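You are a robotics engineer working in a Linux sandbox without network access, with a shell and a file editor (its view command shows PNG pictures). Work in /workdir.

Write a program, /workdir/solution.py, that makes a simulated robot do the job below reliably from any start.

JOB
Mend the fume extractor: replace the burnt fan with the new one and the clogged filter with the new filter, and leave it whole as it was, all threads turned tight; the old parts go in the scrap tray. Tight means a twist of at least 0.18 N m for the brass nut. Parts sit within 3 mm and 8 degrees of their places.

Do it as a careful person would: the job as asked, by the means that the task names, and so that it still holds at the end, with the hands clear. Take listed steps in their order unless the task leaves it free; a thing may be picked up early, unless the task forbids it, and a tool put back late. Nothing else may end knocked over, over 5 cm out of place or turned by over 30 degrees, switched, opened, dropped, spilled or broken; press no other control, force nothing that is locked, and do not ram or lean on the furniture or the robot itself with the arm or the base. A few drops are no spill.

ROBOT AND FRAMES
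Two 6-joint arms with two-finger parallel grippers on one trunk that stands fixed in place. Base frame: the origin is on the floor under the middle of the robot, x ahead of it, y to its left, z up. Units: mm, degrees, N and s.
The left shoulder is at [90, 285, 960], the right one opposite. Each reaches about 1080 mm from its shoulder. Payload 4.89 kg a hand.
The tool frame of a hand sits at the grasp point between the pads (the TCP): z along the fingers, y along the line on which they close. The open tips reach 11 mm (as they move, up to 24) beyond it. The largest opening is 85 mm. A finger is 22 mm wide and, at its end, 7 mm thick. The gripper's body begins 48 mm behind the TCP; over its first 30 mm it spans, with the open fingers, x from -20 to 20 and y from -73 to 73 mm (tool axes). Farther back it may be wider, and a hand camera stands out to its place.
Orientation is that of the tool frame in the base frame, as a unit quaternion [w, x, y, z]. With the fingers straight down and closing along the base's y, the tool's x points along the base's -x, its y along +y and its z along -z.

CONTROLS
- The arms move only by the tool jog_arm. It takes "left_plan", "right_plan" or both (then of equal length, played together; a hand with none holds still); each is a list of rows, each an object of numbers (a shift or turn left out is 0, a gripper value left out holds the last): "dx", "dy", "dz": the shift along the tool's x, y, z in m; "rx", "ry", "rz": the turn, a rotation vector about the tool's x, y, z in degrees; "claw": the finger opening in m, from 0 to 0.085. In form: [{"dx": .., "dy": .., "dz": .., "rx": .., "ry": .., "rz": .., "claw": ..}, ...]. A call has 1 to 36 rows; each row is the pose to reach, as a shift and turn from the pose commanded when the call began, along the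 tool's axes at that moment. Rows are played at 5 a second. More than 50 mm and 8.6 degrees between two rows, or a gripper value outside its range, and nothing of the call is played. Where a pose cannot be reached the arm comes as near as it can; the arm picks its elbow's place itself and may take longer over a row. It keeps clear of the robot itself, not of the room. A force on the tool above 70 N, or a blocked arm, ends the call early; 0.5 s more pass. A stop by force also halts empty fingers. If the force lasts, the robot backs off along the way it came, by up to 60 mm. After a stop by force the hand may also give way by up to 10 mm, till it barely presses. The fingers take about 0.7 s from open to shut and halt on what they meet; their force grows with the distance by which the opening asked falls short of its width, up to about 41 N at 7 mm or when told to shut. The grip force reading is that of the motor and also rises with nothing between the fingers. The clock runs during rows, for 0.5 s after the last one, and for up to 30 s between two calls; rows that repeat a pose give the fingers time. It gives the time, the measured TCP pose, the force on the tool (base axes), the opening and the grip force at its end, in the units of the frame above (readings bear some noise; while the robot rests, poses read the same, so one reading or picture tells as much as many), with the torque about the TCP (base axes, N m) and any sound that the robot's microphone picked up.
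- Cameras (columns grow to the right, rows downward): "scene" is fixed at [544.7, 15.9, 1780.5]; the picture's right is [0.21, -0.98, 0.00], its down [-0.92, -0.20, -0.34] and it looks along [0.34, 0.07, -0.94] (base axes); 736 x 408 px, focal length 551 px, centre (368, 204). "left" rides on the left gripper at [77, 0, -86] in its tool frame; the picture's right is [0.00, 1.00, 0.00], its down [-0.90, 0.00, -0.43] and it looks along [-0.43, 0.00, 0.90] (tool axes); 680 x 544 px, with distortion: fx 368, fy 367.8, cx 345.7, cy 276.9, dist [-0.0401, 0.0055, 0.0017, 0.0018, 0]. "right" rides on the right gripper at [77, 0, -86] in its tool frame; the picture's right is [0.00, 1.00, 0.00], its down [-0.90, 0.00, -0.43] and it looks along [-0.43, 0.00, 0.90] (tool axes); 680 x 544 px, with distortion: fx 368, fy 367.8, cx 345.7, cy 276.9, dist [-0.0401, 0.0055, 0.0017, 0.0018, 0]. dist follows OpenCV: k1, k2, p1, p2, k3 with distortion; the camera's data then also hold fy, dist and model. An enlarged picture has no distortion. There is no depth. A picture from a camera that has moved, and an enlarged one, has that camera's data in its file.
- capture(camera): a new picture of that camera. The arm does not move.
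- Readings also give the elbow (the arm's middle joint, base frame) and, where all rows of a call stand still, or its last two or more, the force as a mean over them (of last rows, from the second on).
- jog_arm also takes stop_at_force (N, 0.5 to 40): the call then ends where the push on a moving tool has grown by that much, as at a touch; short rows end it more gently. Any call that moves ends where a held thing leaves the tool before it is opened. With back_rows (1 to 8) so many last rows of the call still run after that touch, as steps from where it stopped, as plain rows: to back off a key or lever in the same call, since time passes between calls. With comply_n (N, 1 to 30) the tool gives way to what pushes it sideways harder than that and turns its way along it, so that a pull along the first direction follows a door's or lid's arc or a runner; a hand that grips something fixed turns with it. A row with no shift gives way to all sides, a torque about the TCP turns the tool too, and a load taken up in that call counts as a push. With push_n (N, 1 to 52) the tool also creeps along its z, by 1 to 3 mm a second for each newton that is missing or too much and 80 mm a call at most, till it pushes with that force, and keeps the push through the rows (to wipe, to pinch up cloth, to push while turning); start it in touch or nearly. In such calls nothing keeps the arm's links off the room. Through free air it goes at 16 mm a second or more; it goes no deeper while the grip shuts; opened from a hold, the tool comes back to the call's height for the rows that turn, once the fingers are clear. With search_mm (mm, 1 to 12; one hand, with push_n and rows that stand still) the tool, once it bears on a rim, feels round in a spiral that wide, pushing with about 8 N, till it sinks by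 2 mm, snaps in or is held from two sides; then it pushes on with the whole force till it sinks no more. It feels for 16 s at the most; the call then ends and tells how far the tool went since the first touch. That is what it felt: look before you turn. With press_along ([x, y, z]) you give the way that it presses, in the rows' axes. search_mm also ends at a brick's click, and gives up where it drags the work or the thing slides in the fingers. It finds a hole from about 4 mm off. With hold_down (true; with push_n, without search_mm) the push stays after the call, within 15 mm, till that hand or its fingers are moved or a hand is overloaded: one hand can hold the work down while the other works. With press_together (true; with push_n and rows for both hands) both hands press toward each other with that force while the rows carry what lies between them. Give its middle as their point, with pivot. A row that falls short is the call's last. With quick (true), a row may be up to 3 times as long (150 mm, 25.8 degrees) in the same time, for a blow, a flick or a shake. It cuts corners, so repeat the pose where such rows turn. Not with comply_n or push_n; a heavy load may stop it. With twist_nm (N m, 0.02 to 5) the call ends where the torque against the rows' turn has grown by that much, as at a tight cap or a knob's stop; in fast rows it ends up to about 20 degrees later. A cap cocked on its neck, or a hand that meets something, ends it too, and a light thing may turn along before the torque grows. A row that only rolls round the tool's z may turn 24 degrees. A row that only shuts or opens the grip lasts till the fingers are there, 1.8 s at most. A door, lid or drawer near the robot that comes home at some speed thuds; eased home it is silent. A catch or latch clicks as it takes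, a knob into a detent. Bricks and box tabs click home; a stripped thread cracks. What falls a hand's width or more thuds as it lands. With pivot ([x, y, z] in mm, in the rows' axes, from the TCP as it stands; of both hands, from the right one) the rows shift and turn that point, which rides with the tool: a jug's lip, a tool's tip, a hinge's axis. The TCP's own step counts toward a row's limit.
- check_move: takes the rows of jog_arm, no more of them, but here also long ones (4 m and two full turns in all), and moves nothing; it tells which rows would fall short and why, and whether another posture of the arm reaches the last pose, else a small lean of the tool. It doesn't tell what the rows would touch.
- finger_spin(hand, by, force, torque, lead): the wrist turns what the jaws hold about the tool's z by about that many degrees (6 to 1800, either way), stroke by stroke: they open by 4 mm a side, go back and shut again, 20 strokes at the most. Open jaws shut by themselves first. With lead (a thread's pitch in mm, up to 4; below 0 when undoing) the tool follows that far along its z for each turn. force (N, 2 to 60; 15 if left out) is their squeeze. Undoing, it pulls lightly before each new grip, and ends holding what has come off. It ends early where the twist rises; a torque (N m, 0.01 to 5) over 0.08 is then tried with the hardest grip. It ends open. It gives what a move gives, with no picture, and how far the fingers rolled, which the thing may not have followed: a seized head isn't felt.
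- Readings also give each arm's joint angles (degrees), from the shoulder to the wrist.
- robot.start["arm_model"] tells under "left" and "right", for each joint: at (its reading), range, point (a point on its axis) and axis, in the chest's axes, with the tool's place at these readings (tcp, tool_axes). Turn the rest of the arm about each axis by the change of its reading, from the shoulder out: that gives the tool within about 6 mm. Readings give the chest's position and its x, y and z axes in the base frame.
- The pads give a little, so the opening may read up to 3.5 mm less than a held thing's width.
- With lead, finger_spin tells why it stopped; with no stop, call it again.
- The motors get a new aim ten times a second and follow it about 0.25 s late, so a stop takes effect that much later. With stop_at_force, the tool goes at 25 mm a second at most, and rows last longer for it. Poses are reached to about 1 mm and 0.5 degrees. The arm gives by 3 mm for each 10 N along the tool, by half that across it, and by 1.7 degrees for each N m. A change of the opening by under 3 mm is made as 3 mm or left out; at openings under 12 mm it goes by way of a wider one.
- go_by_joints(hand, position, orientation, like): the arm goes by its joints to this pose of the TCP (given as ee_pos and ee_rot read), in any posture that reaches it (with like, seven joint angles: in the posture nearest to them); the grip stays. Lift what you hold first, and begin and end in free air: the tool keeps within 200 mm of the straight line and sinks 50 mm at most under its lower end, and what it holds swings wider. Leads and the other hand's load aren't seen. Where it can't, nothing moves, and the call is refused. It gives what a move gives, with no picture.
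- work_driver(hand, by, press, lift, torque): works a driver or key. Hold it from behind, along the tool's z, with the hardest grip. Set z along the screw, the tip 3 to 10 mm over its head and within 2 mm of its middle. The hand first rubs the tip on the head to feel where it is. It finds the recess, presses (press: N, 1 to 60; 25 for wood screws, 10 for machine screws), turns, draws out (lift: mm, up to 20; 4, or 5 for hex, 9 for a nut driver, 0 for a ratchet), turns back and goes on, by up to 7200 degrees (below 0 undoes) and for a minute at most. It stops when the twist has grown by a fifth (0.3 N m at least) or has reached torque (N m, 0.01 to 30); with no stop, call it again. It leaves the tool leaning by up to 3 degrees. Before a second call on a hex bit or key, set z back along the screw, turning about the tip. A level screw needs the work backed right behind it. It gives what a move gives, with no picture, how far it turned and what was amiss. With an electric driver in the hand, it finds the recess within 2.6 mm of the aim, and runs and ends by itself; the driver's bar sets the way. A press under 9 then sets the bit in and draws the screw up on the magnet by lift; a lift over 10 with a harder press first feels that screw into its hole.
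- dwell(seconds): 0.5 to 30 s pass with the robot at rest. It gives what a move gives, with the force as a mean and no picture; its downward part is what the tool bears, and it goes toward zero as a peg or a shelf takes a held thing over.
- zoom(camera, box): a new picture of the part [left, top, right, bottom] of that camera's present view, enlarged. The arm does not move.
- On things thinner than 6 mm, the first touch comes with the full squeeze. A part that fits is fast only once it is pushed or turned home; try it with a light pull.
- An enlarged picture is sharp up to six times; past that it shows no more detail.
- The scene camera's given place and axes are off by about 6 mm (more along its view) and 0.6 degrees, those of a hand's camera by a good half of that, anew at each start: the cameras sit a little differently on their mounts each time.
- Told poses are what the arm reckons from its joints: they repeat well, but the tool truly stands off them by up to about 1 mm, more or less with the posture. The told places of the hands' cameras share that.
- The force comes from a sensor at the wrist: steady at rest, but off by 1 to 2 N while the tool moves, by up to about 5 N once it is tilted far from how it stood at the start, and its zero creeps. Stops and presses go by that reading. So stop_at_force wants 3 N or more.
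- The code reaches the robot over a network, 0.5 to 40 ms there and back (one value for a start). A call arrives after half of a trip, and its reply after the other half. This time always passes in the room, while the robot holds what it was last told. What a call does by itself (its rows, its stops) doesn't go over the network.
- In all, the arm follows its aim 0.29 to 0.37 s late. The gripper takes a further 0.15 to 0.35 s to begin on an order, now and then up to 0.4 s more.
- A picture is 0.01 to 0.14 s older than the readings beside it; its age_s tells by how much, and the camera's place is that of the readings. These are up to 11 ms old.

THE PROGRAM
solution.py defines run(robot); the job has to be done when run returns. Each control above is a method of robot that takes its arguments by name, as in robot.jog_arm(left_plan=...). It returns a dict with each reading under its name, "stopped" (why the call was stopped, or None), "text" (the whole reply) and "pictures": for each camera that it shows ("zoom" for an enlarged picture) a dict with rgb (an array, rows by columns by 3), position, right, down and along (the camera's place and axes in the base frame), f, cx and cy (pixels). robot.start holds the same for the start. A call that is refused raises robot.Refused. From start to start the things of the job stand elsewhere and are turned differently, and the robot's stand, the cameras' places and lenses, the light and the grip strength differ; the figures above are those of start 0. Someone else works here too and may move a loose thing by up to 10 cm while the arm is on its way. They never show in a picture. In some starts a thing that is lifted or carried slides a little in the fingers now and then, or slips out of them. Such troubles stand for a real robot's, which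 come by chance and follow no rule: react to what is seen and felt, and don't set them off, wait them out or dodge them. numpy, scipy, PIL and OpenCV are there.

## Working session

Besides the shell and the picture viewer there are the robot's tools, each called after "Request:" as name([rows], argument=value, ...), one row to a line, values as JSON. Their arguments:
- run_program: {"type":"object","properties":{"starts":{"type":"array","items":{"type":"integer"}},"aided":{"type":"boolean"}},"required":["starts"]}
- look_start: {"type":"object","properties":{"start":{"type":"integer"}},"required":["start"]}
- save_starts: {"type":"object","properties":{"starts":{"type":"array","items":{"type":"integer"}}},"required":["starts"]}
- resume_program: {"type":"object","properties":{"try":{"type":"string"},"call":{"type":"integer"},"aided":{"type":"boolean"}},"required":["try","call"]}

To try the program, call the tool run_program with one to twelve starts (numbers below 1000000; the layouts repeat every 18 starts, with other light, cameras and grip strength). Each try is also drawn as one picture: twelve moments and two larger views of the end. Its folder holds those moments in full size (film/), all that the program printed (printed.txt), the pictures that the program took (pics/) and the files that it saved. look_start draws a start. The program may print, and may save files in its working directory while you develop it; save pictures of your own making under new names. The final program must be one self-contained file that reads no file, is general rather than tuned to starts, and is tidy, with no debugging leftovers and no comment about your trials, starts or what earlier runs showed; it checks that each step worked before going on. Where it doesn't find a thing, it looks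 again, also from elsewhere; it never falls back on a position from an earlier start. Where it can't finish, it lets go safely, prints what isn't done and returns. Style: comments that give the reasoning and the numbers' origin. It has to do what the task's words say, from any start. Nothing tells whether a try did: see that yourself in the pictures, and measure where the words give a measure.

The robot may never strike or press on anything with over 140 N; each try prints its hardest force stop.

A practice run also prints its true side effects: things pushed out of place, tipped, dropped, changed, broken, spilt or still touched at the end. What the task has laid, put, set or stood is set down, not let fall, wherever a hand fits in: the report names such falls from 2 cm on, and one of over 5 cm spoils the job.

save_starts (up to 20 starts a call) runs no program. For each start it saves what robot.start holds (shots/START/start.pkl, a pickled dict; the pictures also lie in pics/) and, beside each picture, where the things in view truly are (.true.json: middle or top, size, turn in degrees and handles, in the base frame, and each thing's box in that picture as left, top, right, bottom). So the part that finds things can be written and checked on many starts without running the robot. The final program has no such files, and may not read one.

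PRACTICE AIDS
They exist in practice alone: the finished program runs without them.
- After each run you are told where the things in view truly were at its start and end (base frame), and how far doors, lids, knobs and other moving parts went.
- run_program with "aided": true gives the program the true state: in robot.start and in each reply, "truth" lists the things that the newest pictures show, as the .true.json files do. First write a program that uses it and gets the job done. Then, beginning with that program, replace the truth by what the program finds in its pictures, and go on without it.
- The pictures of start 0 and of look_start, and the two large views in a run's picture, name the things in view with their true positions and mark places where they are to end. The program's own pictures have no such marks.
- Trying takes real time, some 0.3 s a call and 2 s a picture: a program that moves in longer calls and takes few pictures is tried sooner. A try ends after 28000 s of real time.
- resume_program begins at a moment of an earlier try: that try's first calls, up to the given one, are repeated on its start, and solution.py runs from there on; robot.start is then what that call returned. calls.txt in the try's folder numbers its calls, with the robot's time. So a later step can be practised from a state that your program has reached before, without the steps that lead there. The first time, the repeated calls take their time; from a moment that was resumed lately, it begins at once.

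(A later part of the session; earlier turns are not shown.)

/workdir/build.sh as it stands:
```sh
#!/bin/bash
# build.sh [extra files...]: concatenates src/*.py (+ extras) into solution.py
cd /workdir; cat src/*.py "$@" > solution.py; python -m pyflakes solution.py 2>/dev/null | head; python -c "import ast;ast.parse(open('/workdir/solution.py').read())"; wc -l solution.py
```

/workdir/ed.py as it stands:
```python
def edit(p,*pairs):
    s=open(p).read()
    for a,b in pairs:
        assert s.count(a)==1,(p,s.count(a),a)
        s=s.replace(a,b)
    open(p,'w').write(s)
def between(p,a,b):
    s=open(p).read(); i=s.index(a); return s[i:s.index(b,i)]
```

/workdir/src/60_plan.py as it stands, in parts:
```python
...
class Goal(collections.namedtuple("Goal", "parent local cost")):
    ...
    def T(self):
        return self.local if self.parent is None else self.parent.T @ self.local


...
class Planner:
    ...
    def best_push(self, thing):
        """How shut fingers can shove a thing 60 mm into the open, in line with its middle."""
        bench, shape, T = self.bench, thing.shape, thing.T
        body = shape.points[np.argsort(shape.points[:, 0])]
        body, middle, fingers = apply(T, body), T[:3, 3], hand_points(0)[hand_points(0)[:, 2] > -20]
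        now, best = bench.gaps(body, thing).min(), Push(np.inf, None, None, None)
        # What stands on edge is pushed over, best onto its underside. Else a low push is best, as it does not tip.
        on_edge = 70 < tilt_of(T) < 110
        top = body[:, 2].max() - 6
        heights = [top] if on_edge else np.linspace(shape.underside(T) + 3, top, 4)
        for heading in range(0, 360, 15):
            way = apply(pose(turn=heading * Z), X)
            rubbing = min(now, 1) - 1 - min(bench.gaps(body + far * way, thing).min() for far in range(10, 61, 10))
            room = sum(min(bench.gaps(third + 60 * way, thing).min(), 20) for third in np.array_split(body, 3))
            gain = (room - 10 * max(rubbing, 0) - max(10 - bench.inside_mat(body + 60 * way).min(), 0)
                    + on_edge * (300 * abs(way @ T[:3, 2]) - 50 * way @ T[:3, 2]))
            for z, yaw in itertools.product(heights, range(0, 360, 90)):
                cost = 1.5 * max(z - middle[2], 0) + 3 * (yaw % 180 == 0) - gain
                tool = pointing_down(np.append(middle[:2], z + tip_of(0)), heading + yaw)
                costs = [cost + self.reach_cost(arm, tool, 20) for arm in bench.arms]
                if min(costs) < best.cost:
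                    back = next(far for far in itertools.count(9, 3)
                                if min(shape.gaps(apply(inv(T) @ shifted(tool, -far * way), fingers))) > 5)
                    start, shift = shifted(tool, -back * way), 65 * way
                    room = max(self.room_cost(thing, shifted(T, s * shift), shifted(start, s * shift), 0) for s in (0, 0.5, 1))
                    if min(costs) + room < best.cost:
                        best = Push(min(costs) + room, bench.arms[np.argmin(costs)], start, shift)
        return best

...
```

```bash
cd /workdir && cat dbg.py inj.py flip.py off.py
```

```text
# ---- development only ----
import pickle, time, sys
np.set_printoptions(precision=1, suppress=True, linewidth=200)
LOG=open('log.txt','w')
def log(*a): LOG.write(' '.join(map(str,a))+'\n'); LOG.flush()
def brief(T): return 'None' if T is None else '%s y%.1f t%.1f'%(T[:3,3],yaw_of(T),tilt_of(T))
_search=search; _n=[0]
def search(shape,poses,views,ways=FREE):
    fit=_search(shape,poses,views,ways); _n[0]+=1
    who=sys._getframe(1).f_code.co_name
    log('   #%d'%_n[0],who,shape.colour,int(shape.size[0]),brief(fit.T),'s%.2f n%d c%.2f q%.2f'%fit[1:],'' if good(fit) else 'BAD','| from',poses[0,:3,3])
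    ims=[]
    for v in views:
        im=v.image.astype('u1').copy(); im[v.hidden>0]=im[v.hidden>0]*0.7
        if fit.T is not None:
            m=match_edges(shape,fit.T,v,.4); uv=v.project(apply(fit.T,m.points)); ok=m.found&(np.abs(misses([m],fit.T))<max(shape.tolerance,.6/v.scale_at(fit.T[:3,3])))
            for p,o in zip(uv,ok): cv2.circle(im,(int(p[0]*16),int(p[1]*16)),12,(0,255,0) if o else (255,0,0),-1,cv2.LINE_AA,4)
        ims.append(im)
    cv2.imwrite('s%03d.jpg'%_n[0],np.hstack(ims)[...,::-1])
    if not good(fit) and who!='spot':
        vs=[dict(v.__dict__,image=v.image.astype('u1'),hidden=v.hidden.astype('u1'),cache={}) for v in views]
        pickle.dump((shape.colour,shape.size,poses[:600],vs,ways),open('s%03d.pkl'%_n[0],'wb'))
    return fit
_take=Arm.take
def take(self,reply):
    _take(self,reply)
    extra=[l for l in reply['text'].split('\n') if not l.startswith(('t:','left_','right_','chest')) and 'joints allow' not in l]
    f=sys._getframe(1); names=[]
    while f and len(names)<4: names.append(f.f_code.co_name); f=f.f_back
    if reply['stopped'] or extra and 'picture' not in str(extra) or 'travel' not in names:
        log('%.0fs'%reply['t'],self.side[0],[n for n in names if n not in('play','go')][0],self.T[:3,3],'w',self.opening,'F',reply[self.side+'_contact_force'],'G',reply[self.side+'_grasp_force'],self.stop[:60],[e[:170] for e in extra if e[:30] not in self.stop] or '')
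Arm.take=take
_solve=solve_mount
def solve_mount(mount,parts,sightings):
    r=_solve(mount,parts,sightings); log('mount',r[0][:3,3]-mount[:3,3],brief(r[1]),'%.2f'%r[2],len(sightings)); return r
import builtins
_print=builtins.print
def print(*a): _print(*a); log('!!!!!',*a)
_bg=Planner.best_grasp
def best_grasp(self,thing,goals):
    t0=time.time(); p=_bg(self,thing,goals)
    log('  plan',thing.name,'cost %.1f'%p.cost,p.arm and p.arm.side,p.opening,p.arm and 'lean %.0f'%angle((thing.T@p.grasp)[:3,2],-Z),'%.1fs'%(time.time()-t0)); return p
Planner.best_grasp=best_grasp
_fo=Job.fit_on
def fit_on(self,arm,goal):
    _fo(self,arm,goal); log('  off seat',np.round(self.off_seat(arm.held),2))
Job.fit_on=fit_on
_ins=Job.insist
def insist(self,step):
    log('=====',getattr(step,'func',step).__name__,[a.name for a in getattr(step,'args',())],time.strftime('%H:%M:%S'),'cpu %.0f'%time.process_time()); return _ins(self,step)
Job.insist=insist
_spin=Arm.spin
def spin(self,**k):
    t=_spin(self,**k); log('   moment',self.reply[self.side+'_moment'],repr(self.reply.get('fingers rolled')),k); return t
Arm.spin=spin

_tip=Bench.tray_in_place
def tray_in_place(self,view):
    r=_tip(self,view); log('   tray_in_place',r)
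    if not r: pickle.dump((dict(view.__dict__,cache={}),[(t.name,t.T) for t in self.known()]),open('tip%03d.pkl'%_n[0],'wb'))
    return r
Bench.tray_in_place=tray_in_place


# ---- development only: drops at random, like the room's own ----
DROP=0.42; _S={'due':None,'t':0,'cpu':0}; TRUTH={}
_hold=Arm.hold
def hold(self,thing):
    _hold(self,thing)
    rng=_S.setdefault('rng',np.random.default_rng(int(self.robot.start['pictures']['scene']['rgb'].sum())))
    _S['due']=_S['t']+rng.uniform(2.5,14) if rng.random()<DROP else None; _S['arm']=self
Arm.hold=hold
class Spy:
    def __init__(s,r): s.r=r
    def __getattr__(s,k):
        a=getattr(s.r,k)
        if k not in('capture','jog_arm','finger_spin'): return a
        def f(**kw):
            arm=_S.get('arm'); now=_S['t']+time.process_time()-_S['cpu']
            if k=='jog_arm' and _S['due'] and arm.held and arm.side+'_plan' in kw and 'claw' not in kw[arm.side+'_plan'][0]:
                rows=kw[arm.side+'_plan']; n=max(int((_S['due']-now)/0.2),0)
                if n<len(rows):
                    _S['due']=None; w=(arm.held.shape.size[1]+5)/1000
                    rows=[dict(r,claw=w) if i>=n else r for i,r in enumerate(rows[:n+3])]
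                    if n==0: rows=[dict(dx=0,claw=w)]*2+rows[:1]
                    r=a(**{**kw,arm.side+'_plan':rows}); arm.take(r)
                    log('>>>>> drop',arm.held.name,brief(arm.held.T))
                    r=dict(a(**{arm.side+'_plan':[dict(dx=0,claw=0)]*2})); r['stopped']='the held thing left the tool'
                    _S.update(t=r['t'],cpu=time.process_time()); return r
            r=a(**kw); _S.update(t=r.get('t',now),cpu=time.process_time())
            if k=='capture':
                t=r.get('truth') or []
                TRUTH['last']=t.get('things',t) if isinstance(t,dict) else t
            return r
        return f
_hunt=Bench.hunt
def hunt(self,thing,*a,**k):
    try: return _hunt(self,thing,*a,**k)
    finally:
        if self.surveyed:
            log('   HUNTED #%d'%_n[0],thing.name,'LOST' if thing.lost else brief(thing.T),'TRUE',[(t['centre'],t.get('yaw'),t.get('tilt')) for t in TRUTH.get('last',[]) if thing.name.split()[-1] in t['name'] and (thing.name.split()[0] in t['name'] or 'nut' in t['name'] or len(thing.name.split())==1) and (thing.lost or norm(t['centre']-thing.T[:3,3])<40)])
Bench.hunt=hunt
_bp=Planner.best_push
def best_push(self,thing):
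    t0=time.time(); p=_bp(self,thing); log('  PUSH',thing.name,'cost %.1f'%p.cost,p.arm and p.arm.side,brief(p.start),p.shift,'%.1fs'%(time.time()-t0)); return p
Planner.best_push=best_push
_run=run
def run(robot): _run(Spy(robot))


# ---- development only: awkward places on purpose ----
DROP=0
def _run(robot):
    job=Job(robot); b=job.bench; p=job.planner
    def only(thing,goals):
        def step():
            if not b.carrier(): job.pick(thing,goals)
            job.put(b.carrier(),goals())
        job.insist(step)
    def front(x,y,z): # rel. to the case, robot's axes
        return np.array([b.case.T[0,3]+x,b.case.T[1,3]+y,b.floor+z])
    def mend(thing,what):
        log('>>>>> test',what); thing.lost=True
        job.insist(job.find_lost); job.insist(functools.partial(job.park,thing)); b.hunt(thing); log('>>>>> done',what)
    def flip(thing,y):
        h=thing.shape.half
        only(thing,lambda:[Goal(None,pose(front(-110,y,h[1]+3),yaw*Z)@pose(turn=90*X)@e,0) for yaw in(0,180) for e in thing.shape.turns])
        b.hunt(thing)
        only(thing,lambda:[Goal(None,pose(front(-110,y,h[2]+3),yaw*Z)@pose(turn=180*X),0) for yaw in range(0,360,15)])
        mend(thing,'upside down '+thing.name)
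    def drop(thing,x,y,z,tilt=0):
        job.insist(lambda:job.pick(thing,lambda:p.mat_places(thing))); arm=b.carrier()
        Ts=[pose(front(x,y,z),tilt*Y)@pose(turn=yaw*Z)@inv(thing.local) for yaw in(90,-90)]
        T=min(Ts,key=lambda T:abs(arm.posture(T).roll)); b.travel(arm,T); arm.let_go(); arm.grip(thing.shape.size[1]+14); arm.go(shifted(arm.aim,40*Z))
    job.insist(b.survey); mode=int(robot.start['pictures']['scene']['rgb'].sum())%2
    try:
        if mode==0: flip(b.new_fan,200)
        job.insist(functools.partial(job.park,b.nuts[0]))
        if mode==1: flip(b.nuts[0],-30)
        f=b.new_filter
        drop(f,-62,10,70); mend(f,'leaning')
        drop(f,-80,-10,60); mend(f,'close')
        drop(f,-95,0,62,-75); mend(f,'edge')
    except GiveUp as e: print('GAVE UP',e)
# offline bench for planner tests
import glob,pickle,time,sys
for f in sorted(glob.glob('/workdir/src/*.py')): exec(open(f).read())
np.set_printoptions(precision=1,suppress=True,linewidth=200)
def brief(T): return 'None' if T is None else '%s y%.1f t%.1f'%(T[:3,3],yaw_of(T),tilt_of(T))
class R:
    start=pickle.load(open(sorted(glob.glob('/workdir/shots/*/start.pkl'))[0],'rb'))
def make(cx=817,cy=-50):
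    job=Job(R); b=job.bench; b.floor=762
    b.case.T=pose((cx,cy,780),-90*Z)
    for t in b.stack: t.lost=False
    b.tray.T=pose((cx+20,cy-270,774),-90*Z); b.new_filter.T=pose((cx+32,cy+181,770),-90*Z); b.new_fan.T=pose((cx-90,cy+296,772),-90*Z)
    steps=np.arange(-130,131)*CELL; b.mat_corner=np.array([cx,cy])+steps[0]
    g=np.stack(np.meshgrid(steps,steps,indexing='ij'),-1)
    b.mat=(-box_distance(g,(-165,-410),(95,410))).astype('f4'); b.surveyed=True
    return job,b,job.planner
def lay(b,t,x,y,turn,rise=0):
    t.parent=None; T=pose((b.case.T[0,3]+x,b.case.T[1,3]+y,0))@turn; t.T=at_height(T,b.floor-t.shape.underside(T)+rise)
def show(p,t,goals):
    t0=time.time(); pl=p.best_grasp(t,goals)
    if pl.arm is None:
        t1=time.time(); q=p.best_push(t); print(t.name,brief(t.T),'no grip %.1fs; push'%(t1-t0),'%.0f'%q.cost,q.arm and q.arm.side,brief(q.start),q.shift,'%.1fs'%(time.time()-t1)); return
    c,g,o=p.best_goal(pl.arm,t,pl.grasp,goals)
    print(t.name,brief(t.T),'cost %.0f'%pl.cost,pl.arm.side,pl.opening,'lean %.0f'%angle((t.T@pl.grasp)[:3,2],-Z),'tip',apply(pl.grasp,tip_of(t.shape.size[1])*Z),'->',brief(g.T),'lean %.0f'%angle((g.T@pl.grasp)[:3,2],-Z),'%.1fs'%(time.time()-t0))
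    return g
if __name__=='__main__':
  for c in ((817,-50),(867,50),(667,100)):
    job,b,p=make(*c); print(c)
    for n in b.nuts:
        g=show(p,n,p.mat_places(n)); n.parent=None; n.T=g.T
    for t in (b.grille,b.old_filter,b.duct,b.old_fan):
        g=show(p,t,p.mat_places(t) if t in (b.grille,b.duct) else p.tray_places(t)+p.mat_places(t,30)); t.parent=None; t.T=g.T
    job,b,p=make(*c); n=b.nuts[0]
    for tilt in (180,90,45):
        lay(b,n,-100,20,pose(turn=30*Z)@pose(turn=tilt*X)); show(p,n,p.mat_places(n))
    for tilt in (180,90):
        lay(b,b.new_fan,-100,-120,pose(turn=30*Z)@pose(turn=tilt*X)); show(p,b.new_fan,p.mat_places(b.new_fan))
    job,b,p=make(*c); t=b.grille
    lay(b,t,-48-19,10,pose(turn=-90*Z)@pose(turn=47*X)); print(b.gaps(apply(t.T,t.shape.points),t).min()); show(p,t,p.mat_places(t))
    lay(b,t,-48-31,10,pose(turn=-90*Z)); show(p,t,p.mat_places(t))
    lay(b,t,-48-60,10,pose(turn=-90*Z)@pose(turn=90*X)); show(p,t,p.mat_places(t))
    T=pose((700,0,775),20*Z)@pose(turn=90*X); print(T[:3,2],[-pointing_down(T[:3,3],yaw_of(T)+90*s,45*s)[:3,2]*10 for s in (-1,1)])
```

```bash
cd /workdir && cp -r src src_025 && python - <<'E'
from ed import *
edit('src/60_plan.py',
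("""                    + on_edge * (300 * abs(way @ T[:3, 2]) - 50 * way @ T[:3, 2]))
""","""                    + on_edge * (300 * abs(way @ T[:3, 2]) - 50 * (not shape.two_faced) * way @ T[:3, 2]))
"""))
E
python off.py 2>&1 | cut -c1-200
```

```text
(817, -50)
first nut [817.  -95.  865.5] y-90.0 t0.0 cost 23 right 38 lean 0 tip [ 0.   0.  -5.3] -> [ 817.  -170.   769.5] y-90.0 t0.0 lean 0 1.0s
second nut [817.   -5.  865.5] y-90.0 t0.0 cost 25 left 38 lean 0 tip [ 0.   0.  -5.3] -> [772.   85.  769.5] y-90.0 t0.0 lean 0 1.1s
grille [817. -50. 853.] y-90.0 t0.0 cost 16 right 68 lean 0 tip [ 0.   0.  -2.8] -> [ 712. -170.  767.] y-90.0 t0.0 lean 0 0.1s
clogged filter [817. -50. 840.] y-90.0 t0.0 cost 22 right 68 lean 0 tip [ 0.   0.  -5.8] -> [ 837. -284.  774.] y-90.0 t0.0 lean 0 3.2s
duct [817. -50. 825.] y-90.0 t0.0 cost 13 right 68 lean 0 tip [ 0.   0.  -4.8] -> [712. -20. 769.] y-90.0 t0.0 lean 0 0.1s
burnt fan [817. -50. 808.] y-90.0 t0.0 cost 17 right 62 lean 0 tip [ 0.   0.  -7.8] -> [ 837. -387.  776.] y-90.0 t0.0 lean 0 1.9s
first nut [717.  -30.  769.5] y30.0 t180.0 cost 77 left 38 lean 45 tip [ 6.4 -3.7 -2.5] -> [712.  40. 778.] y-0.0 t90.0 lean 45 7.3s
first nut [717. -30. 775.] y30.0 t90.0 no grip 2.4s; push -399 left [732.  -56.  804.8] y-150.0 t180.0 [-32.5  56.3   0. ] 0.2s
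first nut [717.  -30.  772.3] y30.0 t45.0 cost 68 left 38 lean 10 tip [-0.  -4.5  5.4] -> [712.   40.  769.5] y-30.0 t0.0 lean 55 7.4s
new fan [ 717. -170.  772.] y30.0 t180.0 cost 61 right 62 lean 35 tip [ 0.  -1.   1.5] -> [ 712. -185.  790.] y180.0 t90.0 lean 55 7.4s
new fan [ 717. -170.  787.] y30.0 t90.0 cost 61 right 62 lean 55 tip [-0.  -1.8 -2.6] -> [ 712. -185.  772.] y180.0 t0.0 lean 35 3.7s
0.36263160397152205
grille [750.  -40.  785.1] y-90.0 t47.0 no grip 0.0s; push -17 left [ 750.  -118.   800.9] y180.0 t180.0 [ 0. 65.  0.] 2.2s
grille [738. -40. 767.] y-90.0 t0.0 no grip 1.5s; push -26 left [ 738.  -118.   789.2] y180.0 t180.0 [ 0. 65.  0.] 2.1s
grille [709. -40. 790.] y-90.0 t90.0 no grip 0.0s; push -312 left [736.  -40.  834.2] y90.0 t180.0 [-65.   0.   0.] 0.1s
[ 0.3 -0.9  0. ] [array([-2.4,  6.6,  7.1]), array([-2.4,  6.6,  7.1])]
(867, 50)
first nut [867.    5.  865.5] y-90.0 t0.0 cost 30 right 38 lean 5 tip [-0.3  0.2 -4.3] -> [867.  -70.  769.5] y-90.0 t0.0 lean 5 1.6s
second nut [867.   95.  865.5] y-90.0 t0.0 cost 25 left 38 lean 0 tip [ 0.   0.  -5.3] -> [822.  185.  769.5] y-90.0 t0.0 lean 0 0.6s
grille [867.  50. 853.] y-90.0 t0.0 cost 15 left 68 lean 0 tip [ 0.   0.  -2.8] -> [ 762. -115.  767.] y-90.0 t0.0 lean 0 0.1s
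clogged filter [867.  50. 840.] y-90.0 t0.0 cost 41 right 68 lean 17 tip [-0.8  0.  -2.6] -> [ 887. -184.  774.] y-90.0 t0.0 lean 17 4.2s
duct [867.  50. 825.] y-90.0 t0.0 cost 15 left 68 lean 0 tip [ 0.   0.  -4.8] -> [762.  50. 769.] y-90.0 t0.0 lean 0 0.1s
burnt fan [867.  50. 808.] y-90.0 t0.0 cost 33 right 62 lean 10 tip [ 2.5  0.  -5.9] -> [ 887. -287.  776.] y-90.0 t0.0 lean 10 2.9s
first nut [767.   70.  769.5] y30.0 t180.0 cost 78 right 38 lean 45 tip [ 0.   7.4 -2.5] -> [762. -10. 778.] y-0.0 t90.0 lean 45 6.1s
first nut [767.  70. 775.] y30.0 t90.0 no grip 2.3s; push -399 left [782.   44.  804.8] y-150.0 t180.0 [-32.5  56.3   0. ] 0.2s
first nut [767.   70.  772.3] y30.0 t45.0 cost 68 left 38 lean 10 tip [-0.  -4.5  5.4] -> [747.  125.  769.5] y-30.0 t0.0 lean 55 6.3s
new fan [767. -70. 772.] y30.0 t180.0 cost 60 right 62 lean 35 tip [ 0.  -1.   1.5] -> [762. -85. 790.] y180.0 t90.0 lean 55 6.9s
new fan [767. -70. 787.] y30.0 t90.0 cost 59 right 62 lean 55 tip [ 0.  -1.8 -2.6] -> [762. -85. 772.] y180.0 t0.0 lean 35 3.6s
0.36263160397152205
grille [800.   60.  785.1] y-90.0 t47.0 no grip 0.0s; push -17 left [800.  -18.  800.9] y180.0 t180.0 [ 0. 65.  0.] 2.1s
grille [788.  60. 767.] y-90.0 t0.0 no grip 1.3s; push -26 left [788.  -18.  789.2] y180.0 t180.0 [ 0. 65.  0.] 2.0s
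grille [759.  60. 790.] y-90.0 t90.0 no grip 0.0s; push -312 left [786.   60.  834.2] y90.0 t180.0 [-65.   0.   0.] 0.1s
[ 0.3 -0.9  0. ] [array([-2.4,  6.6,  7.1]), array([-2.4,  6.6,  7.1])]
(667, 100)
first nut [667.   55.  865.5] y-90.0 t0.0 cost 23 left 38 lean 0 tip [ 0.   0.  -5.3] -> [667.  -20.  769.5] y-90.0 t0.0 lean 0 1.3s
second nut [667.  145.  865.5] y-90.0 t0.0 cost 25 left 38 lean 0 tip [ 0.   0.  -5.3] -> [622.  235.  769.5] y-90.0 t0.0 lean 0 1.1s
grille [667. 100. 853.] y-90.0 t0.0 cost 12 right 68 lean 0 tip [ 0.   0.  -2.8] -> [562. -65. 767.] y-90.0 t0.0 lean 0 0.1s
clogged filter [667. 100. 840.] y-90.0 t0.0 cost 22 left 68 lean 0 tip [ 0.   0.  -5.8] -> [ 687. -134.  774.] y-90.0 t0.0 lean 0 4.6s
duct [667. 100. 825.] y-90.0 t0.0 cost 13 left 68 lean 0 tip [ 0.   0.  -4.8] -> [562. 100. 769.] y-90.0 t0.0 lean 0 0.1s
burnt fan [667. 100. 808.] y-90.0 t0.0 cost 17 right 62 lean 0 tip [ 0.   0.  -7.8] -> [ 687. -237.  776.] y-90.0 t0.0 lean 0 2.1s
first nut [567.  120.  769.5] y30.0 t180.0 cost 77 left 38 lean 45 tip [ 6.4 -3.7 -2.5] -> [562. 175. 778.] y-0.0 t90.0 lean 45 6.6s
first nut [567. 120. 775.] y30.0 t90.0 no grip 2.6s; push -399 left [582.   94.  804.8] y-150.0 t180.0 [-32.5  56.3   0. ] 0.2s
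first nut [567.  120.  772.3] y30.0 t45.0 cost 68 left 38 lean 10 tip [-0.  -4.5  5.4] -> [562.  235.  769.5] y-30.0 t0.0 lean 55 8.9s
new fan [567. -20. 772.] y30.0 t180.0 cost 58 right 62 lean 35 tip [ 0.  -1.   1.5] -> [562. -35. 790.] y-90.0 t90.0 lean 55 7.7s
new fan [567. -20. 787.] y30.0 t90.0 cost 59 right 62 lean 55 tip [-0.  -1.8 -2.6] -> [562. -35. 772.] y180.0 t0.0 lean 35 4.4s
0.36263160397152205
grille [600.  110.  785.1] y-90.0 t47.0 no grip 0.0s; push -17 left [600.   32.  800.9] y180.0 t180.0 [ 0. 65.  0.] 2.1s
grille [588. 110. 767.] y-90.0 t0.0 no grip 1.5s; push -26 left [588.   32.  789.2] y180.0 t180.0 [ 0. 65.  0.] 2.0s
grille [559. 110. 790.] y-90.0 t90.0 no grip 0.0s; push -312 left [586.  110.  834.2] y90.0 t180.0 [-65.   0.   0.] 0.1s
[ 0.3 -0.9  0. ] [array([-2.4,  6.6,  7.1]), array([-2.4,  6.6,  7.1])]
```

```bash
cd /workdir && ./build.sh dbg.py inj.py flip.py
```

```text
2068 solution.py
```

Request:
run_program(starts=[1009,1010,1011,1013], aided=true)

```text
start 1009: the program crashed; ended at 760 s after 282 calls; force stops 0; side effects: fx filter is still touched; picture: runs/026_start1009/film.png
truly, at the start (base frame, mm): new fan middle [706.0, 200.0, 772.0], turned -132.0 degrees; fan duct middle [817.0, -50.0, 825.0], turned -90.0 degrees; new filter middle [827.0, 155.0, 770.0], turned 122.0 degrees; intake grille middle [817.0, -50.0, 853.0], turned -90.0 degrees; brass nut middle [817.0, -5.0, 866.0], turned -90.0 degrees; brass nut middle [817.0, -95.0, 866.0], turned -90.0 degrees; burnt fan middle [817.0, -50.0, 808.0], turned -90.0 degrees; clogged filter middle [817.0, -50.0, 840.0], turned -90.0 degrees; scrap top [837.0, -320.0, 766.0], turned -90.0 degrees; blue press top middle [781.0, -543.0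, 850.0], turned to 0.0 degrees (shut 0.0, open 20.0); gel bottle cap middle [781.0, -543.0, 836.0], turned 154.0 degrees; scrap tray middle [837.0, -320.0, 774.0], turned -90.0 degrees; hand gel bottle middle [781.0, -543.0, 794.0], turned 154.0 degrees; extractor case middle [817.0, -50.0, 816.0], turned -90.0 degrees; project board middle [782.0, -50.0, 756.0], turned -90.0 degrees
truly, at the end (base frame, mm): new fan middle [713.0, 146.0, 772.0], turned 90.0 degrees; fan duct middle [817.0, -51.0, 825.0], turned -90.0 degrees; new filter middle [756.0, -40.0, 893.0], turned 90.0 degrees; intake grille middle [817.0, -50.0, 853.0], turned -90.0 degrees; brass nut middle [816.0, -170.0, 769.0], turned 6.0 degrees; burnt fan middle [817.0, -50.0, 808.0], turned -90.0 degrees; clogged filter middle [817.0, -51.0, 840.0], turned -90.0 degrees; scrap top [837.0, -320.0, 766.0], turned -90.0 degrees; extractor case middle [817.0, -51.0, 816.0], turned -90.0 degrees; project board middle [782.0, -50.0, 756.0], turned -90.0 degrees; rechargeable battery middle [937.0, 129.0, 778.0], turned 95.0 degrees; rechargeable battery middle [937.0, 165.0, 778.0], turned 58.0 degrees; rechargeable battery middle [973.0, 129.0, 778.0], turned -16.0 degrees; battery rack middle [955.0, 165.0, 761.0], turned -90.0 degrees; scrap tray middle [837.0, -320.0, 774.0], turned -90.0 degrees; rechargeable battery middle [973.0, 165.0, 778.0], turned -53.0 degrees
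truly, parts that move: blue press top turns from 0 (shut) to 20 (open) degrees: 0 at the start, 0 to 0 on the way, 0 at the end
Trying again: the new fan is not where it was.
Traceback (most recent call last):
  File "solution.py", line 2032, in run
    def run(robot): _run(Spy(robot))
                    ~~~~^^^^^^^^^^^^
  File "solution.py", line 2065, in _run
    drop(f,-62,10,70); mend(f,'leaning')
    ~~~~^^^^^^^^^^^^^
  File "solution.py", line 2058, in drop
    T=min(Ts,key=lambda T:abs(arm.posture(T).roll)); b.travel(arm,T); arm.let_go(); arm.grip(thing.shape.size[1]+14); arm.go(shifted(arm.aim,40*Z))
                                                     ~~~~~~~~^^^^^^^
  File "solution.py", line 977, in travel
    raise Setback("something was in the hand's way")
<run_path>.Setback: something was in the hand's way

start 1010: the program crashed; ended at 934 s after 357 calls; force stops 0; side effects: fx filter is still touched; picture: runs/026_start1010/film.png
truly, at the start (base frame, mm): new fan middle [802.0, 176.0, 772.0], turned 106.0 degrees; fan duct middle [867.0, 50.0, 825.0], turned -90.0 degrees; new filter middle [917.0, 257.0, 770.0], turned -79.0 degrees; intake grille middle [867.0, 50.0, 853.0], turned -90.0 degrees; brass nut middle [867.0, 95.0, 866.0], turned -90.0 degrees; brass nut middle [867.0, 5.0, 866.0], turned -90.0 degrees; clogged filter middle [867.0, 50.0, 840.0], turned -90.0 degrees; scrap top [887.0, -220.0, 766.0], turned -90.0 degrees
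truly, at the end (base frame, mm): fan duct middle [867.0, 50.0, 825.0], turned -90.0 degrees; new filter middle [805.0, 61.0, 893.0], turned 90.0 degrees; intake grille middle [867.0, 50.0, 853.0], turned -90.0 degrees; brass nut middle [851.0, 186.0, 769.0], turned 8.0 degrees; brass nut middle [867.0, 5.0, 866.0], turned -90.0 degrees; burnt fan middle [867.0, 50.0, 808.0], turned -90.0 degrees; clogged filter middle [867.0, 50.0, 840.0], turned -90.0 degrees; scrap top [887.0, -220.0, 766.0], turned -90.0 degrees; extractor case middle [867.0, 50.0, 816.0], turned -90.0 degrees; project board middle [832.0, 50.0, 756.0], turned -90.0 degrees; rechargeable battery middle [987.0, 229.0, 778.0], turned 95.0 degrees; rechargeable battery middle [987.0, 265.0, 778.0], turned 58.0 degrees; rechargeable battery middle [1023.0, 229.0, 778.0], turned -16.0 degrees; battery rack middle [1005.0, 265.0, 761.0], turned -90.0 degrees; scrap tray middle [887.0, -220.0, 774.0], turned -90.0 degrees; rechargeable battery middle [1023.0, 265.0, 778.0], turned -53.0 degrees
truly, parts that move: blue press top turns from 0 (shut) to 20 (open) degrees: 0 at the start, 0 to 0 on the way, 0 at the end; test button slides from 0 (shut) to 2 (open) mm: -0 at the start, -0 to -0 on the way, -0 at the end
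Trying again: the new fan did not come to rest where it should.
Trying again: the new fan did not come to rest where it should.
Traceback (most recent call last):
  File "solution.py", line 2032, in run
    def run(robot): _run(Spy(robot))
                    ~~~~^^^^^^^^^^^^
  File "solution.py", line 2065, in _run
    drop(f,-62,10,70); mend(f,'leaning')
    ~~~~^^^^^^^^^^^^^
  File "solution.py", line 2058, in drop
    T=min(Ts,key=lambda T:abs(arm.posture(T).roll)); b.travel(arm,T); arm.let_go(); arm.grip(thing.shape.size[1]+14); arm.go(shifted(arm.aim,40*Z))
                                                     ~~~~~~~~^^^^^^^
  File "solution.py", line 977, in travel
    raise Setback("something was in the hand's way")
<run_path>.Setback: something was in the hand's way

start 1011: the program ran to its end; ended at 1253 s after 422 calls; force stops 0; side effects: none; picture: runs/026_start1011/film.png
truly, at the start (base frame, mm): new fan middle [809.0, 113.0, 772.0], turned -162.0 degrees; fan duct middle [817.0, -50.0, 825.0], turned -90.0 degrees; new filter middle [840.0, 274.0, 770.0], turned 57.0 degrees; intake grille middle [817.0, -50.0, 853.0], turned -90.0 degrees; brass nut middle [817.0, -5.0, 866.0], turned -90.0 degrees; brass nut middle [817.0, -95.0, 866.0], turned -90.0 degrees; burnt fan middle [817.0, -50.0, 808.0], turned -90.0 degrees; clogged filter middle [817.0, -50.0, 840.0], turned -90.0 degrees; scrap top [837.0, -320.0, 766.0], turned -90.0 degrees; project board middle [782.0, -50.0, 756.0], turned -90.0 degrees; extractor case middle [817.0, -50.0, 816.0], turned -90.0 degrees
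truly, at the end (base frame, mm): new fan middle [809.0, 113.0, 772.0], turned -162.0 degrees; fan duct middle [817.0, -50.0, 825.0], turned -90.0 degrees; new filter middle [840.0, 274.0, 770.0], turned 57.0 degrees; intake grille middle [817.0, -50.0, 853.0], turned -90.0 degrees; brass nut middle [817.0, -5.0, 866.0], turned -90.0 degrees; brass nut middle [870.0, 162.0, 769.0], turned 151.0 degrees; burnt fan middle [817.0, -50.0, 808.0], turned -90.0 degrees; clogged filter middle [817.0, -50.0, 840.0], turned -90.0 degrees; scrap top [837.0, -320.0, 766.0], turned -90.0 degrees; rechargeable battery middle [937.0, 165.0, 778.0], turned 58.0 degrees; rechargeable battery middle [937.0, 201.0, 778.0], turned 21.0 degrees; rechargeable battery middle [937.0, 129.0, 778.0], turned 95.0 degrees; battery rack middle [955.0, 165.0, 761.0], turned -90.0 degrees; rechargeable battery middle [973.0, 165.0, 778.0], turned -53.0 degrees; rechargeable battery middle [973.0, 201.0, 778.0], turned -90.0 degrees; rechargeable battery middle [973.0, 129.0, 778.0], turned -16.0 degrees
truly, parts that move: blue press top turns from 0 (shut) to 20 (open) degrees: 0 at the start, 0 to 0 on the way, 0 at the end; test button slides from 0 (shut) to 2 (open) mm: -0 at the start, -0 to -0 on the way, -0 at the end; battery tester lid turns from 0 (shut) to 125 (open) degrees: -0 at the start, -0 to -0 on the way, -0 at the end
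Trying again: the first nut cannot be put anywhere as it is held.
Trying again: the first nut is not where it was.
Trying again: the first nut cannot be put anywhere as it is held.
Trying again: no grip on the first nut was free.
Trying again: no grip on the first nut was free.
Trying again: no grip on the first nut was free.
Trying again: no grip on the first nut was free.
Trying again: no grip on the first nut was free.
Trying again: no grip on the first nut was free.
Trying again: no grip on the first nut was free.
Trying again: no grip on the first nut was free.
Trying again: no grip on the first nut was free.
GAVE UP it went wrong twelve times

start 1013: the program ran to its end; ended at 2688 s after 1181 calls; force stops 0; side effects: fx fan is still touched; picture: runs/026_start1013/film.png
truly, at the start (base frame, mm): new fan middle [616.0, 80.0, 772.0], turned 22.0 degrees; fan duct middle [717.0, 0.0, 825.0], turned -90.0 degrees; new filter middle [613.0, 246.0, 770.0], turned 124.0 degrees; intake grille middle [717.0, 0.0, 853.0], turned -90.0 degrees; brass nut middle [717.0, 45.0, 866.0], turned -90.0 degrees; brass nut middle [717.0, -45.0, 866.0], turned -90.0 degrees; burnt fan middle [717.0, 0.0, 808.0], turned -90.0 degrees; clogged filter middle [717.0, 0.0, 840.0], turned -90.0 degrees; scrap top [737.0, -270.0, 766.0], turned -90.0 degrees; rechargeable battery middle [837.0, 251.0, 778.0], turned 21.0 degrees; rechargeable battery middle [837.0, 215.0, 778.0], turned 58.0 degrees; rechargeable battery middle [837.0, 179.0, 778.0], turned 95.0 degrees; extractor case middle [717.0, 0.0, 816.0], turned -90.0 degrees; blue press top middle [681.0, -493.0, 850.0], turned to 0.0 degrees (shut 0.0, open 20.0); project board middle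 [682.0, 0.0, 756.0], turned -90.0 degrees; gel bottle cap middle [681.0, -493.0, 836.0], turned 154.0 degrees
truly, at the end (base frame, mm): new fan middle [608.0, 201.0, 814.0], turned 135.0 degrees; fan duct middle [717.0, 0.0, 825.0], turned -90.0 degrees; new filter middle [613.0, 246.0, 770.0], turned 124.0 degrees; intake grille middle [717.0, 0.0, 853.0], turned -90.0 degrees; brass nut middle [717.0, 45.0, 866.0], turned -90.0 degrees; brass nut middle [717.0, -45.0, 866.0], turned -90.0 degrees; burnt fan middle [717.0, 0.0, 808.0], turned -90.0 degrees; clogged filter middle [717.0, 0.0, 840.0], turned -90.0 degrees; scrap top [737.0, -270.0, 766.0], turned -90.0 degrees; rechargeable battery middle [837.0, 215.0, 778.0], turned 58.0 degrees; rechargeable battery middle [837.0, 179.0, 778.0], turned 95.0 degrees; rechargeable battery middle [837.0, 251.0, 778.0], turned 21.0 degrees; project board middle [682.0, 0.0, 756.0], turned -90.0 degrees; extractor case middle [717.0, 0.0, 816.0], turned -90.0 degrees; battery rack middle [855.0, 215.0, 761.0], turned -90.0 degrees; rechargeable battery middle [873.0, 215.0, 778.0], turned -53.0 degrees
truly, parts that move: blue press top turns from 0 (shut) to 20 (open) degrees: 0 at the start, 0 to 0 on the way, 0 at the end
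Trying again: the new fan did not come to rest where it should.
Trying again: the new fan did not come to rest where it should.
Trying again: the new fan did not come to rest where it should.
Trying again: the new fan did not come to rest where it should.
Trying again: the new fan did not come to rest where it should.
Trying again: the new fan did not come to rest where it should.
Trying again: the new fan did not come to rest where it should.
Trying again: the new fan did not come to rest where it should.
Trying again: the new fan did not come to rest where it should.
Trying again: the new fan did not come to rest where it should.
Trying again: the new fan did not come to rest where it should.
Trying again: the new fan did not come to rest where it should.
Trying again: the new fan did not come to rest where it should.
Trying again: the new fan did not come to rest where it should.
Trying again: the new fan did not come to rest where it should.
Trying again: the new fan did not come to rest where it should.
Trying again: the new fan did not come to rest where it should.
Trying again: the new fan did not come to rest where it should.
Trying again: the right arm did not arrive: out of reach.
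Trying again: the right arm did not arrive: out of reach.
Trying again: the new fan is not where it was.
Trying again: the new fan did not come to rest where it should.
GAVE UP it went wrong twelve times
```

```bash
cd /workdir; for s in 1009 1010; do echo "== $s"; grep -E '=====|!!!!!|HUNTED|PUSH|plan|>>>>>' runs/026_start$s/log.txt | cut -c1-190 | tail -n +2; done
```

```text
== 1009
===== step [] 18:43:49 cpu 32
  plan new fan cost 52.6 left 62 lean 55 5.5s
   HUNTED #55 new fan [706.6 149.7 786.3] y-0.2 t90.0 TRUE [([707.0, 150.0, 787.0], -166.0, 90)]
   HUNTED #59 new fan [707.1 150.  786.4] y0.1 t90.0 TRUE [([707.0, 150.0, 787.0], -166.0, 90)]
===== step [] 18:44:42 cpu 49
  plan new fan cost 57.5 left 62 lean 35 4.3s
!!!!! Trying again: the new fan is not where it was.
   HUNTED #64 new fan [706.5 149.8 786.5] y0.1 t90.0 TRUE [([707.0, 150.0, 787.0], -166.0, 90)]
  plan new fan cost 53.2 left 62 lean 35 3.9s
   HUNTED #75 new fan [706.9 151.4 771.4] y29.7 t180.0 TRUE [([707.0, 151.0, 772.0], -150.0, 180)]
>>>>> test upside down new fan
===== find_lost [] 18:45:32 cpu 66
   HUNTED #90 new fan [706.8 151.6 771.4] y119.7 t180.0 TRUE [([707.0, 151.0, 772.0], -150.0, 180)]
===== park ['new fan'] 18:46:01 cpu 78
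  plan new fan cost 52.7 left 62 lean 55 8.4s
   HUNTED #104 new fan [712.3 144.9 786.6] y179.4 t90.0 TRUE [([713.0, 145.0, 787.0], -166.0, 90)]
  plan new fan cost 55.7 left 62 lean 35 4.2s
   HUNTED #115 new fan [712.5 145.8 771.4] y179.9 t0.0 TRUE [([713.0, 146.0, 772.0], 90.0, 0)]
   HUNTED #121 new fan [712.5 145.9 771.5] y179.9 t0.0 TRUE [([713.0, 146.0, 772.0], 90.0, 0)]
>>>>> done upside down new fan
===== park ['first nut'] 18:47:29 cpu 112
===== <lambda> [] 18:49:30 cpu 119
  plan new filter cost 12.6 left 68 lean 0 0.1s
== 1010
===== step [] 18:43:41 cpu 32
  plan new fan cost 51.8 left 62 lean 35 3.8s
   HUNTED #54 new fan [756.7 250.6 786.4] y-0.0 t90.0 TRUE [([757.0, 250.0, 787.0], 14.0, 90)]
   HUNTED #60 new fan [756.5 250.6 786.3] y0.1 t90.0 TRUE [([757.0, 250.0, 787.0], 14.0, 90)]
===== step [] 18:44:29 cpu 49
  plan new fan cost 51.9 left 62 lean 35 2.6s
   HUNTED #79 new fan [756.9 250.6 771.3] y89.8 t180.0 TRUE [([757.0, 250.0, 772.0], -90.0, 180)]
>>>>> test upside down new fan
===== find_lost [] 18:45:15 cpu 65
   HUNTED #83 new fan [756.9 250.8 771.6] y-90.2 t180.0 TRUE [([757.0, 250.0, 772.0], -90.0, 180)]
===== park ['new fan'] 18:45:24 cpu 68
  plan new fan cost 59.3 left 62 lean 55 6.0s
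  plan new fan cost 61.2 left 62 lean 35 7.6s
!!!!! Trying again: the new fan did not come to rest where it should.
   HUNTED #101 new fan [797.4 282.5 771.2] y179.0 t180.0 TRUE [([798.0, 282.0, 772.0], -91.0, 180)]
  plan new fan cost 60.3 left 62 lean 35 7.6s
!!!!! Trying again: the new fan did not come to rest where it should.
   HUNTED #129 new fan [797.8 283.1 771. ] y179.3 t180.0 TRUE [([798.0, 283.0, 772.0], -91.0, 180)]
  plan new fan cost 61.4 left 62 lean 35 5.2s
   HUNTED #147 new fan [744.4 202.9 785.9] y-180.0 t89.9 TRUE [([745.0, 203.0, 787.0], -166.0, 90)]
  plan new fan cost 67.8 left 62 lean 55 3.0s
   HUNTED #159 new fan [744.2 202.3 771.6] y-179.8 t0.0 TRUE [([745.0, 202.0, 772.0], 90.0, 0)]
   HUNTED #165 new fan [744.2 202.2 770.9] y-179.9 t0.0 TRUE [([745.0, 202.0, 772.0], 90.0, 0)]
>>>>> done upside down new fan
===== park ['first nut'] 18:49:05 cpu 147
===== <lambda> [] 18:51:11 cpu 154
  plan new filter cost 14.1 left 68 lean 0 0.1s
```

```bash
cd /workdir && for s in 1011; do echo "== $s"; grep -E '=====|!!!!!|HUNTED|PUSH|plan|>>>>>' runs/026_start$s/log.txt | cut -c1-190 | head -32; done; echo; grep -E -n '!!!!!' runs/026_start1013/log.txt | head -2; 
```

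```text
== 1011
===== survey [] 18:42:07 cpu 0
===== park ['first nut'] 18:43:44 cpu 32
===== step [] 18:45:57 cpu 39
  plan first nut cost 61.4 right 38 lean 35 7.7s
   HUNTED #75 first nut [707.1 -77.9 773.3] y0.7 t90.0 TRUE [([707.0, -79.0, 775.0], -179.0, 90)]
   HUNTED #87 first nut [706.8 -78.2 774.6] y0.7 t90.0 TRUE [([707.0, -79.0, 775.0], -179.0, 90)]
===== step [] 18:47:06 cpu 68
  plan first nut cost 74.1 right 38 lean 45 4.4s
!!!!! Trying again: the first nut cannot be put anywhere as it is held.
   HUNTED #100 first nut [715.5 -78.8 774.9] y176.0 t142.1 TRUE [([715.0, -79.0, 775.0], -180.0, 90)]
  plan first nut cost 29.1 left 38 lean 10 0.8s
  plan first nut cost 28.3 left 38 lean 10 0.7s
!!!!! Trying again: the first nut is not where it was.
   HUNTED #110 first nut [715.  -78.3 774.2] y-179.0 t90.0 TRUE [([715.0, -79.0, 775.0], -180.0, 90)]
  plan first nut cost 104.4 right 31 lean 45 3.8s
!!!!! Trying again: the first nut cannot be put anywhere as it is held.
   HUNTED #133 first nut [717.5 -78.5 775.1] y-179.5 t90.0 TRUE [([718.0, -79.0, 775.0], -180.0, 90)]
  plan first nut cost inf None None None 2.0s
  PUSH first nut cost -401.6 left [ 717.2 -109.   804.9] y180.0 t180.0 [ 0. 65.  0.] 0.4s
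!!!!! Trying again: no grip on the first nut was free.
   HUNTED #149 first nut [718.2 -61.4 769.1] y-172.2 t0.0 TRUE [([718.0, -62.0, 769.0], 107.0, 0)]
  plan first nut cost inf None None None 9.0s
  PUSH first nut cost -60.0 left [709.  -93.5 788.2] y165.0 t180.0 [16.8 62.8  0. ] 0.6s
!!!!! Trying again: no grip on the first nut was free.
   HUNTED #165 first nut [730.9  -6.8 769.5] y-166.6 t0.0 TRUE [([731.0, -8.0, 769.0], 121.0, 0)]
  plan first nut cost inf None None None 10.4s
  PUSH first nut cost -60.0 right [731.  -40.1 788.7] y180.0 t180.0 [ 0. 65.  0.] 0.7s
!!!!! Trying again: no grip on the first nut was free.
   HUNTED #181 first nut [729.6  50.  768.9] y-178.2 t0.0 TRUE [([729.0, 49.0, 769.0], 137.0, 0)]
  plan first nut cost inf None None None 7.7s
  PUSH first nut cost -60.0 right [721.   16.9 788. ] y165.0 t180.0 [16.8 62.8  0. ] 0.2s
!!!!! Trying again: no grip on the first nut was free.

67:!!!!! Trying again: the new fan did not come to rest where it should.
100:!!!!! Trying again: the new fan did not come to rest where it should.
```

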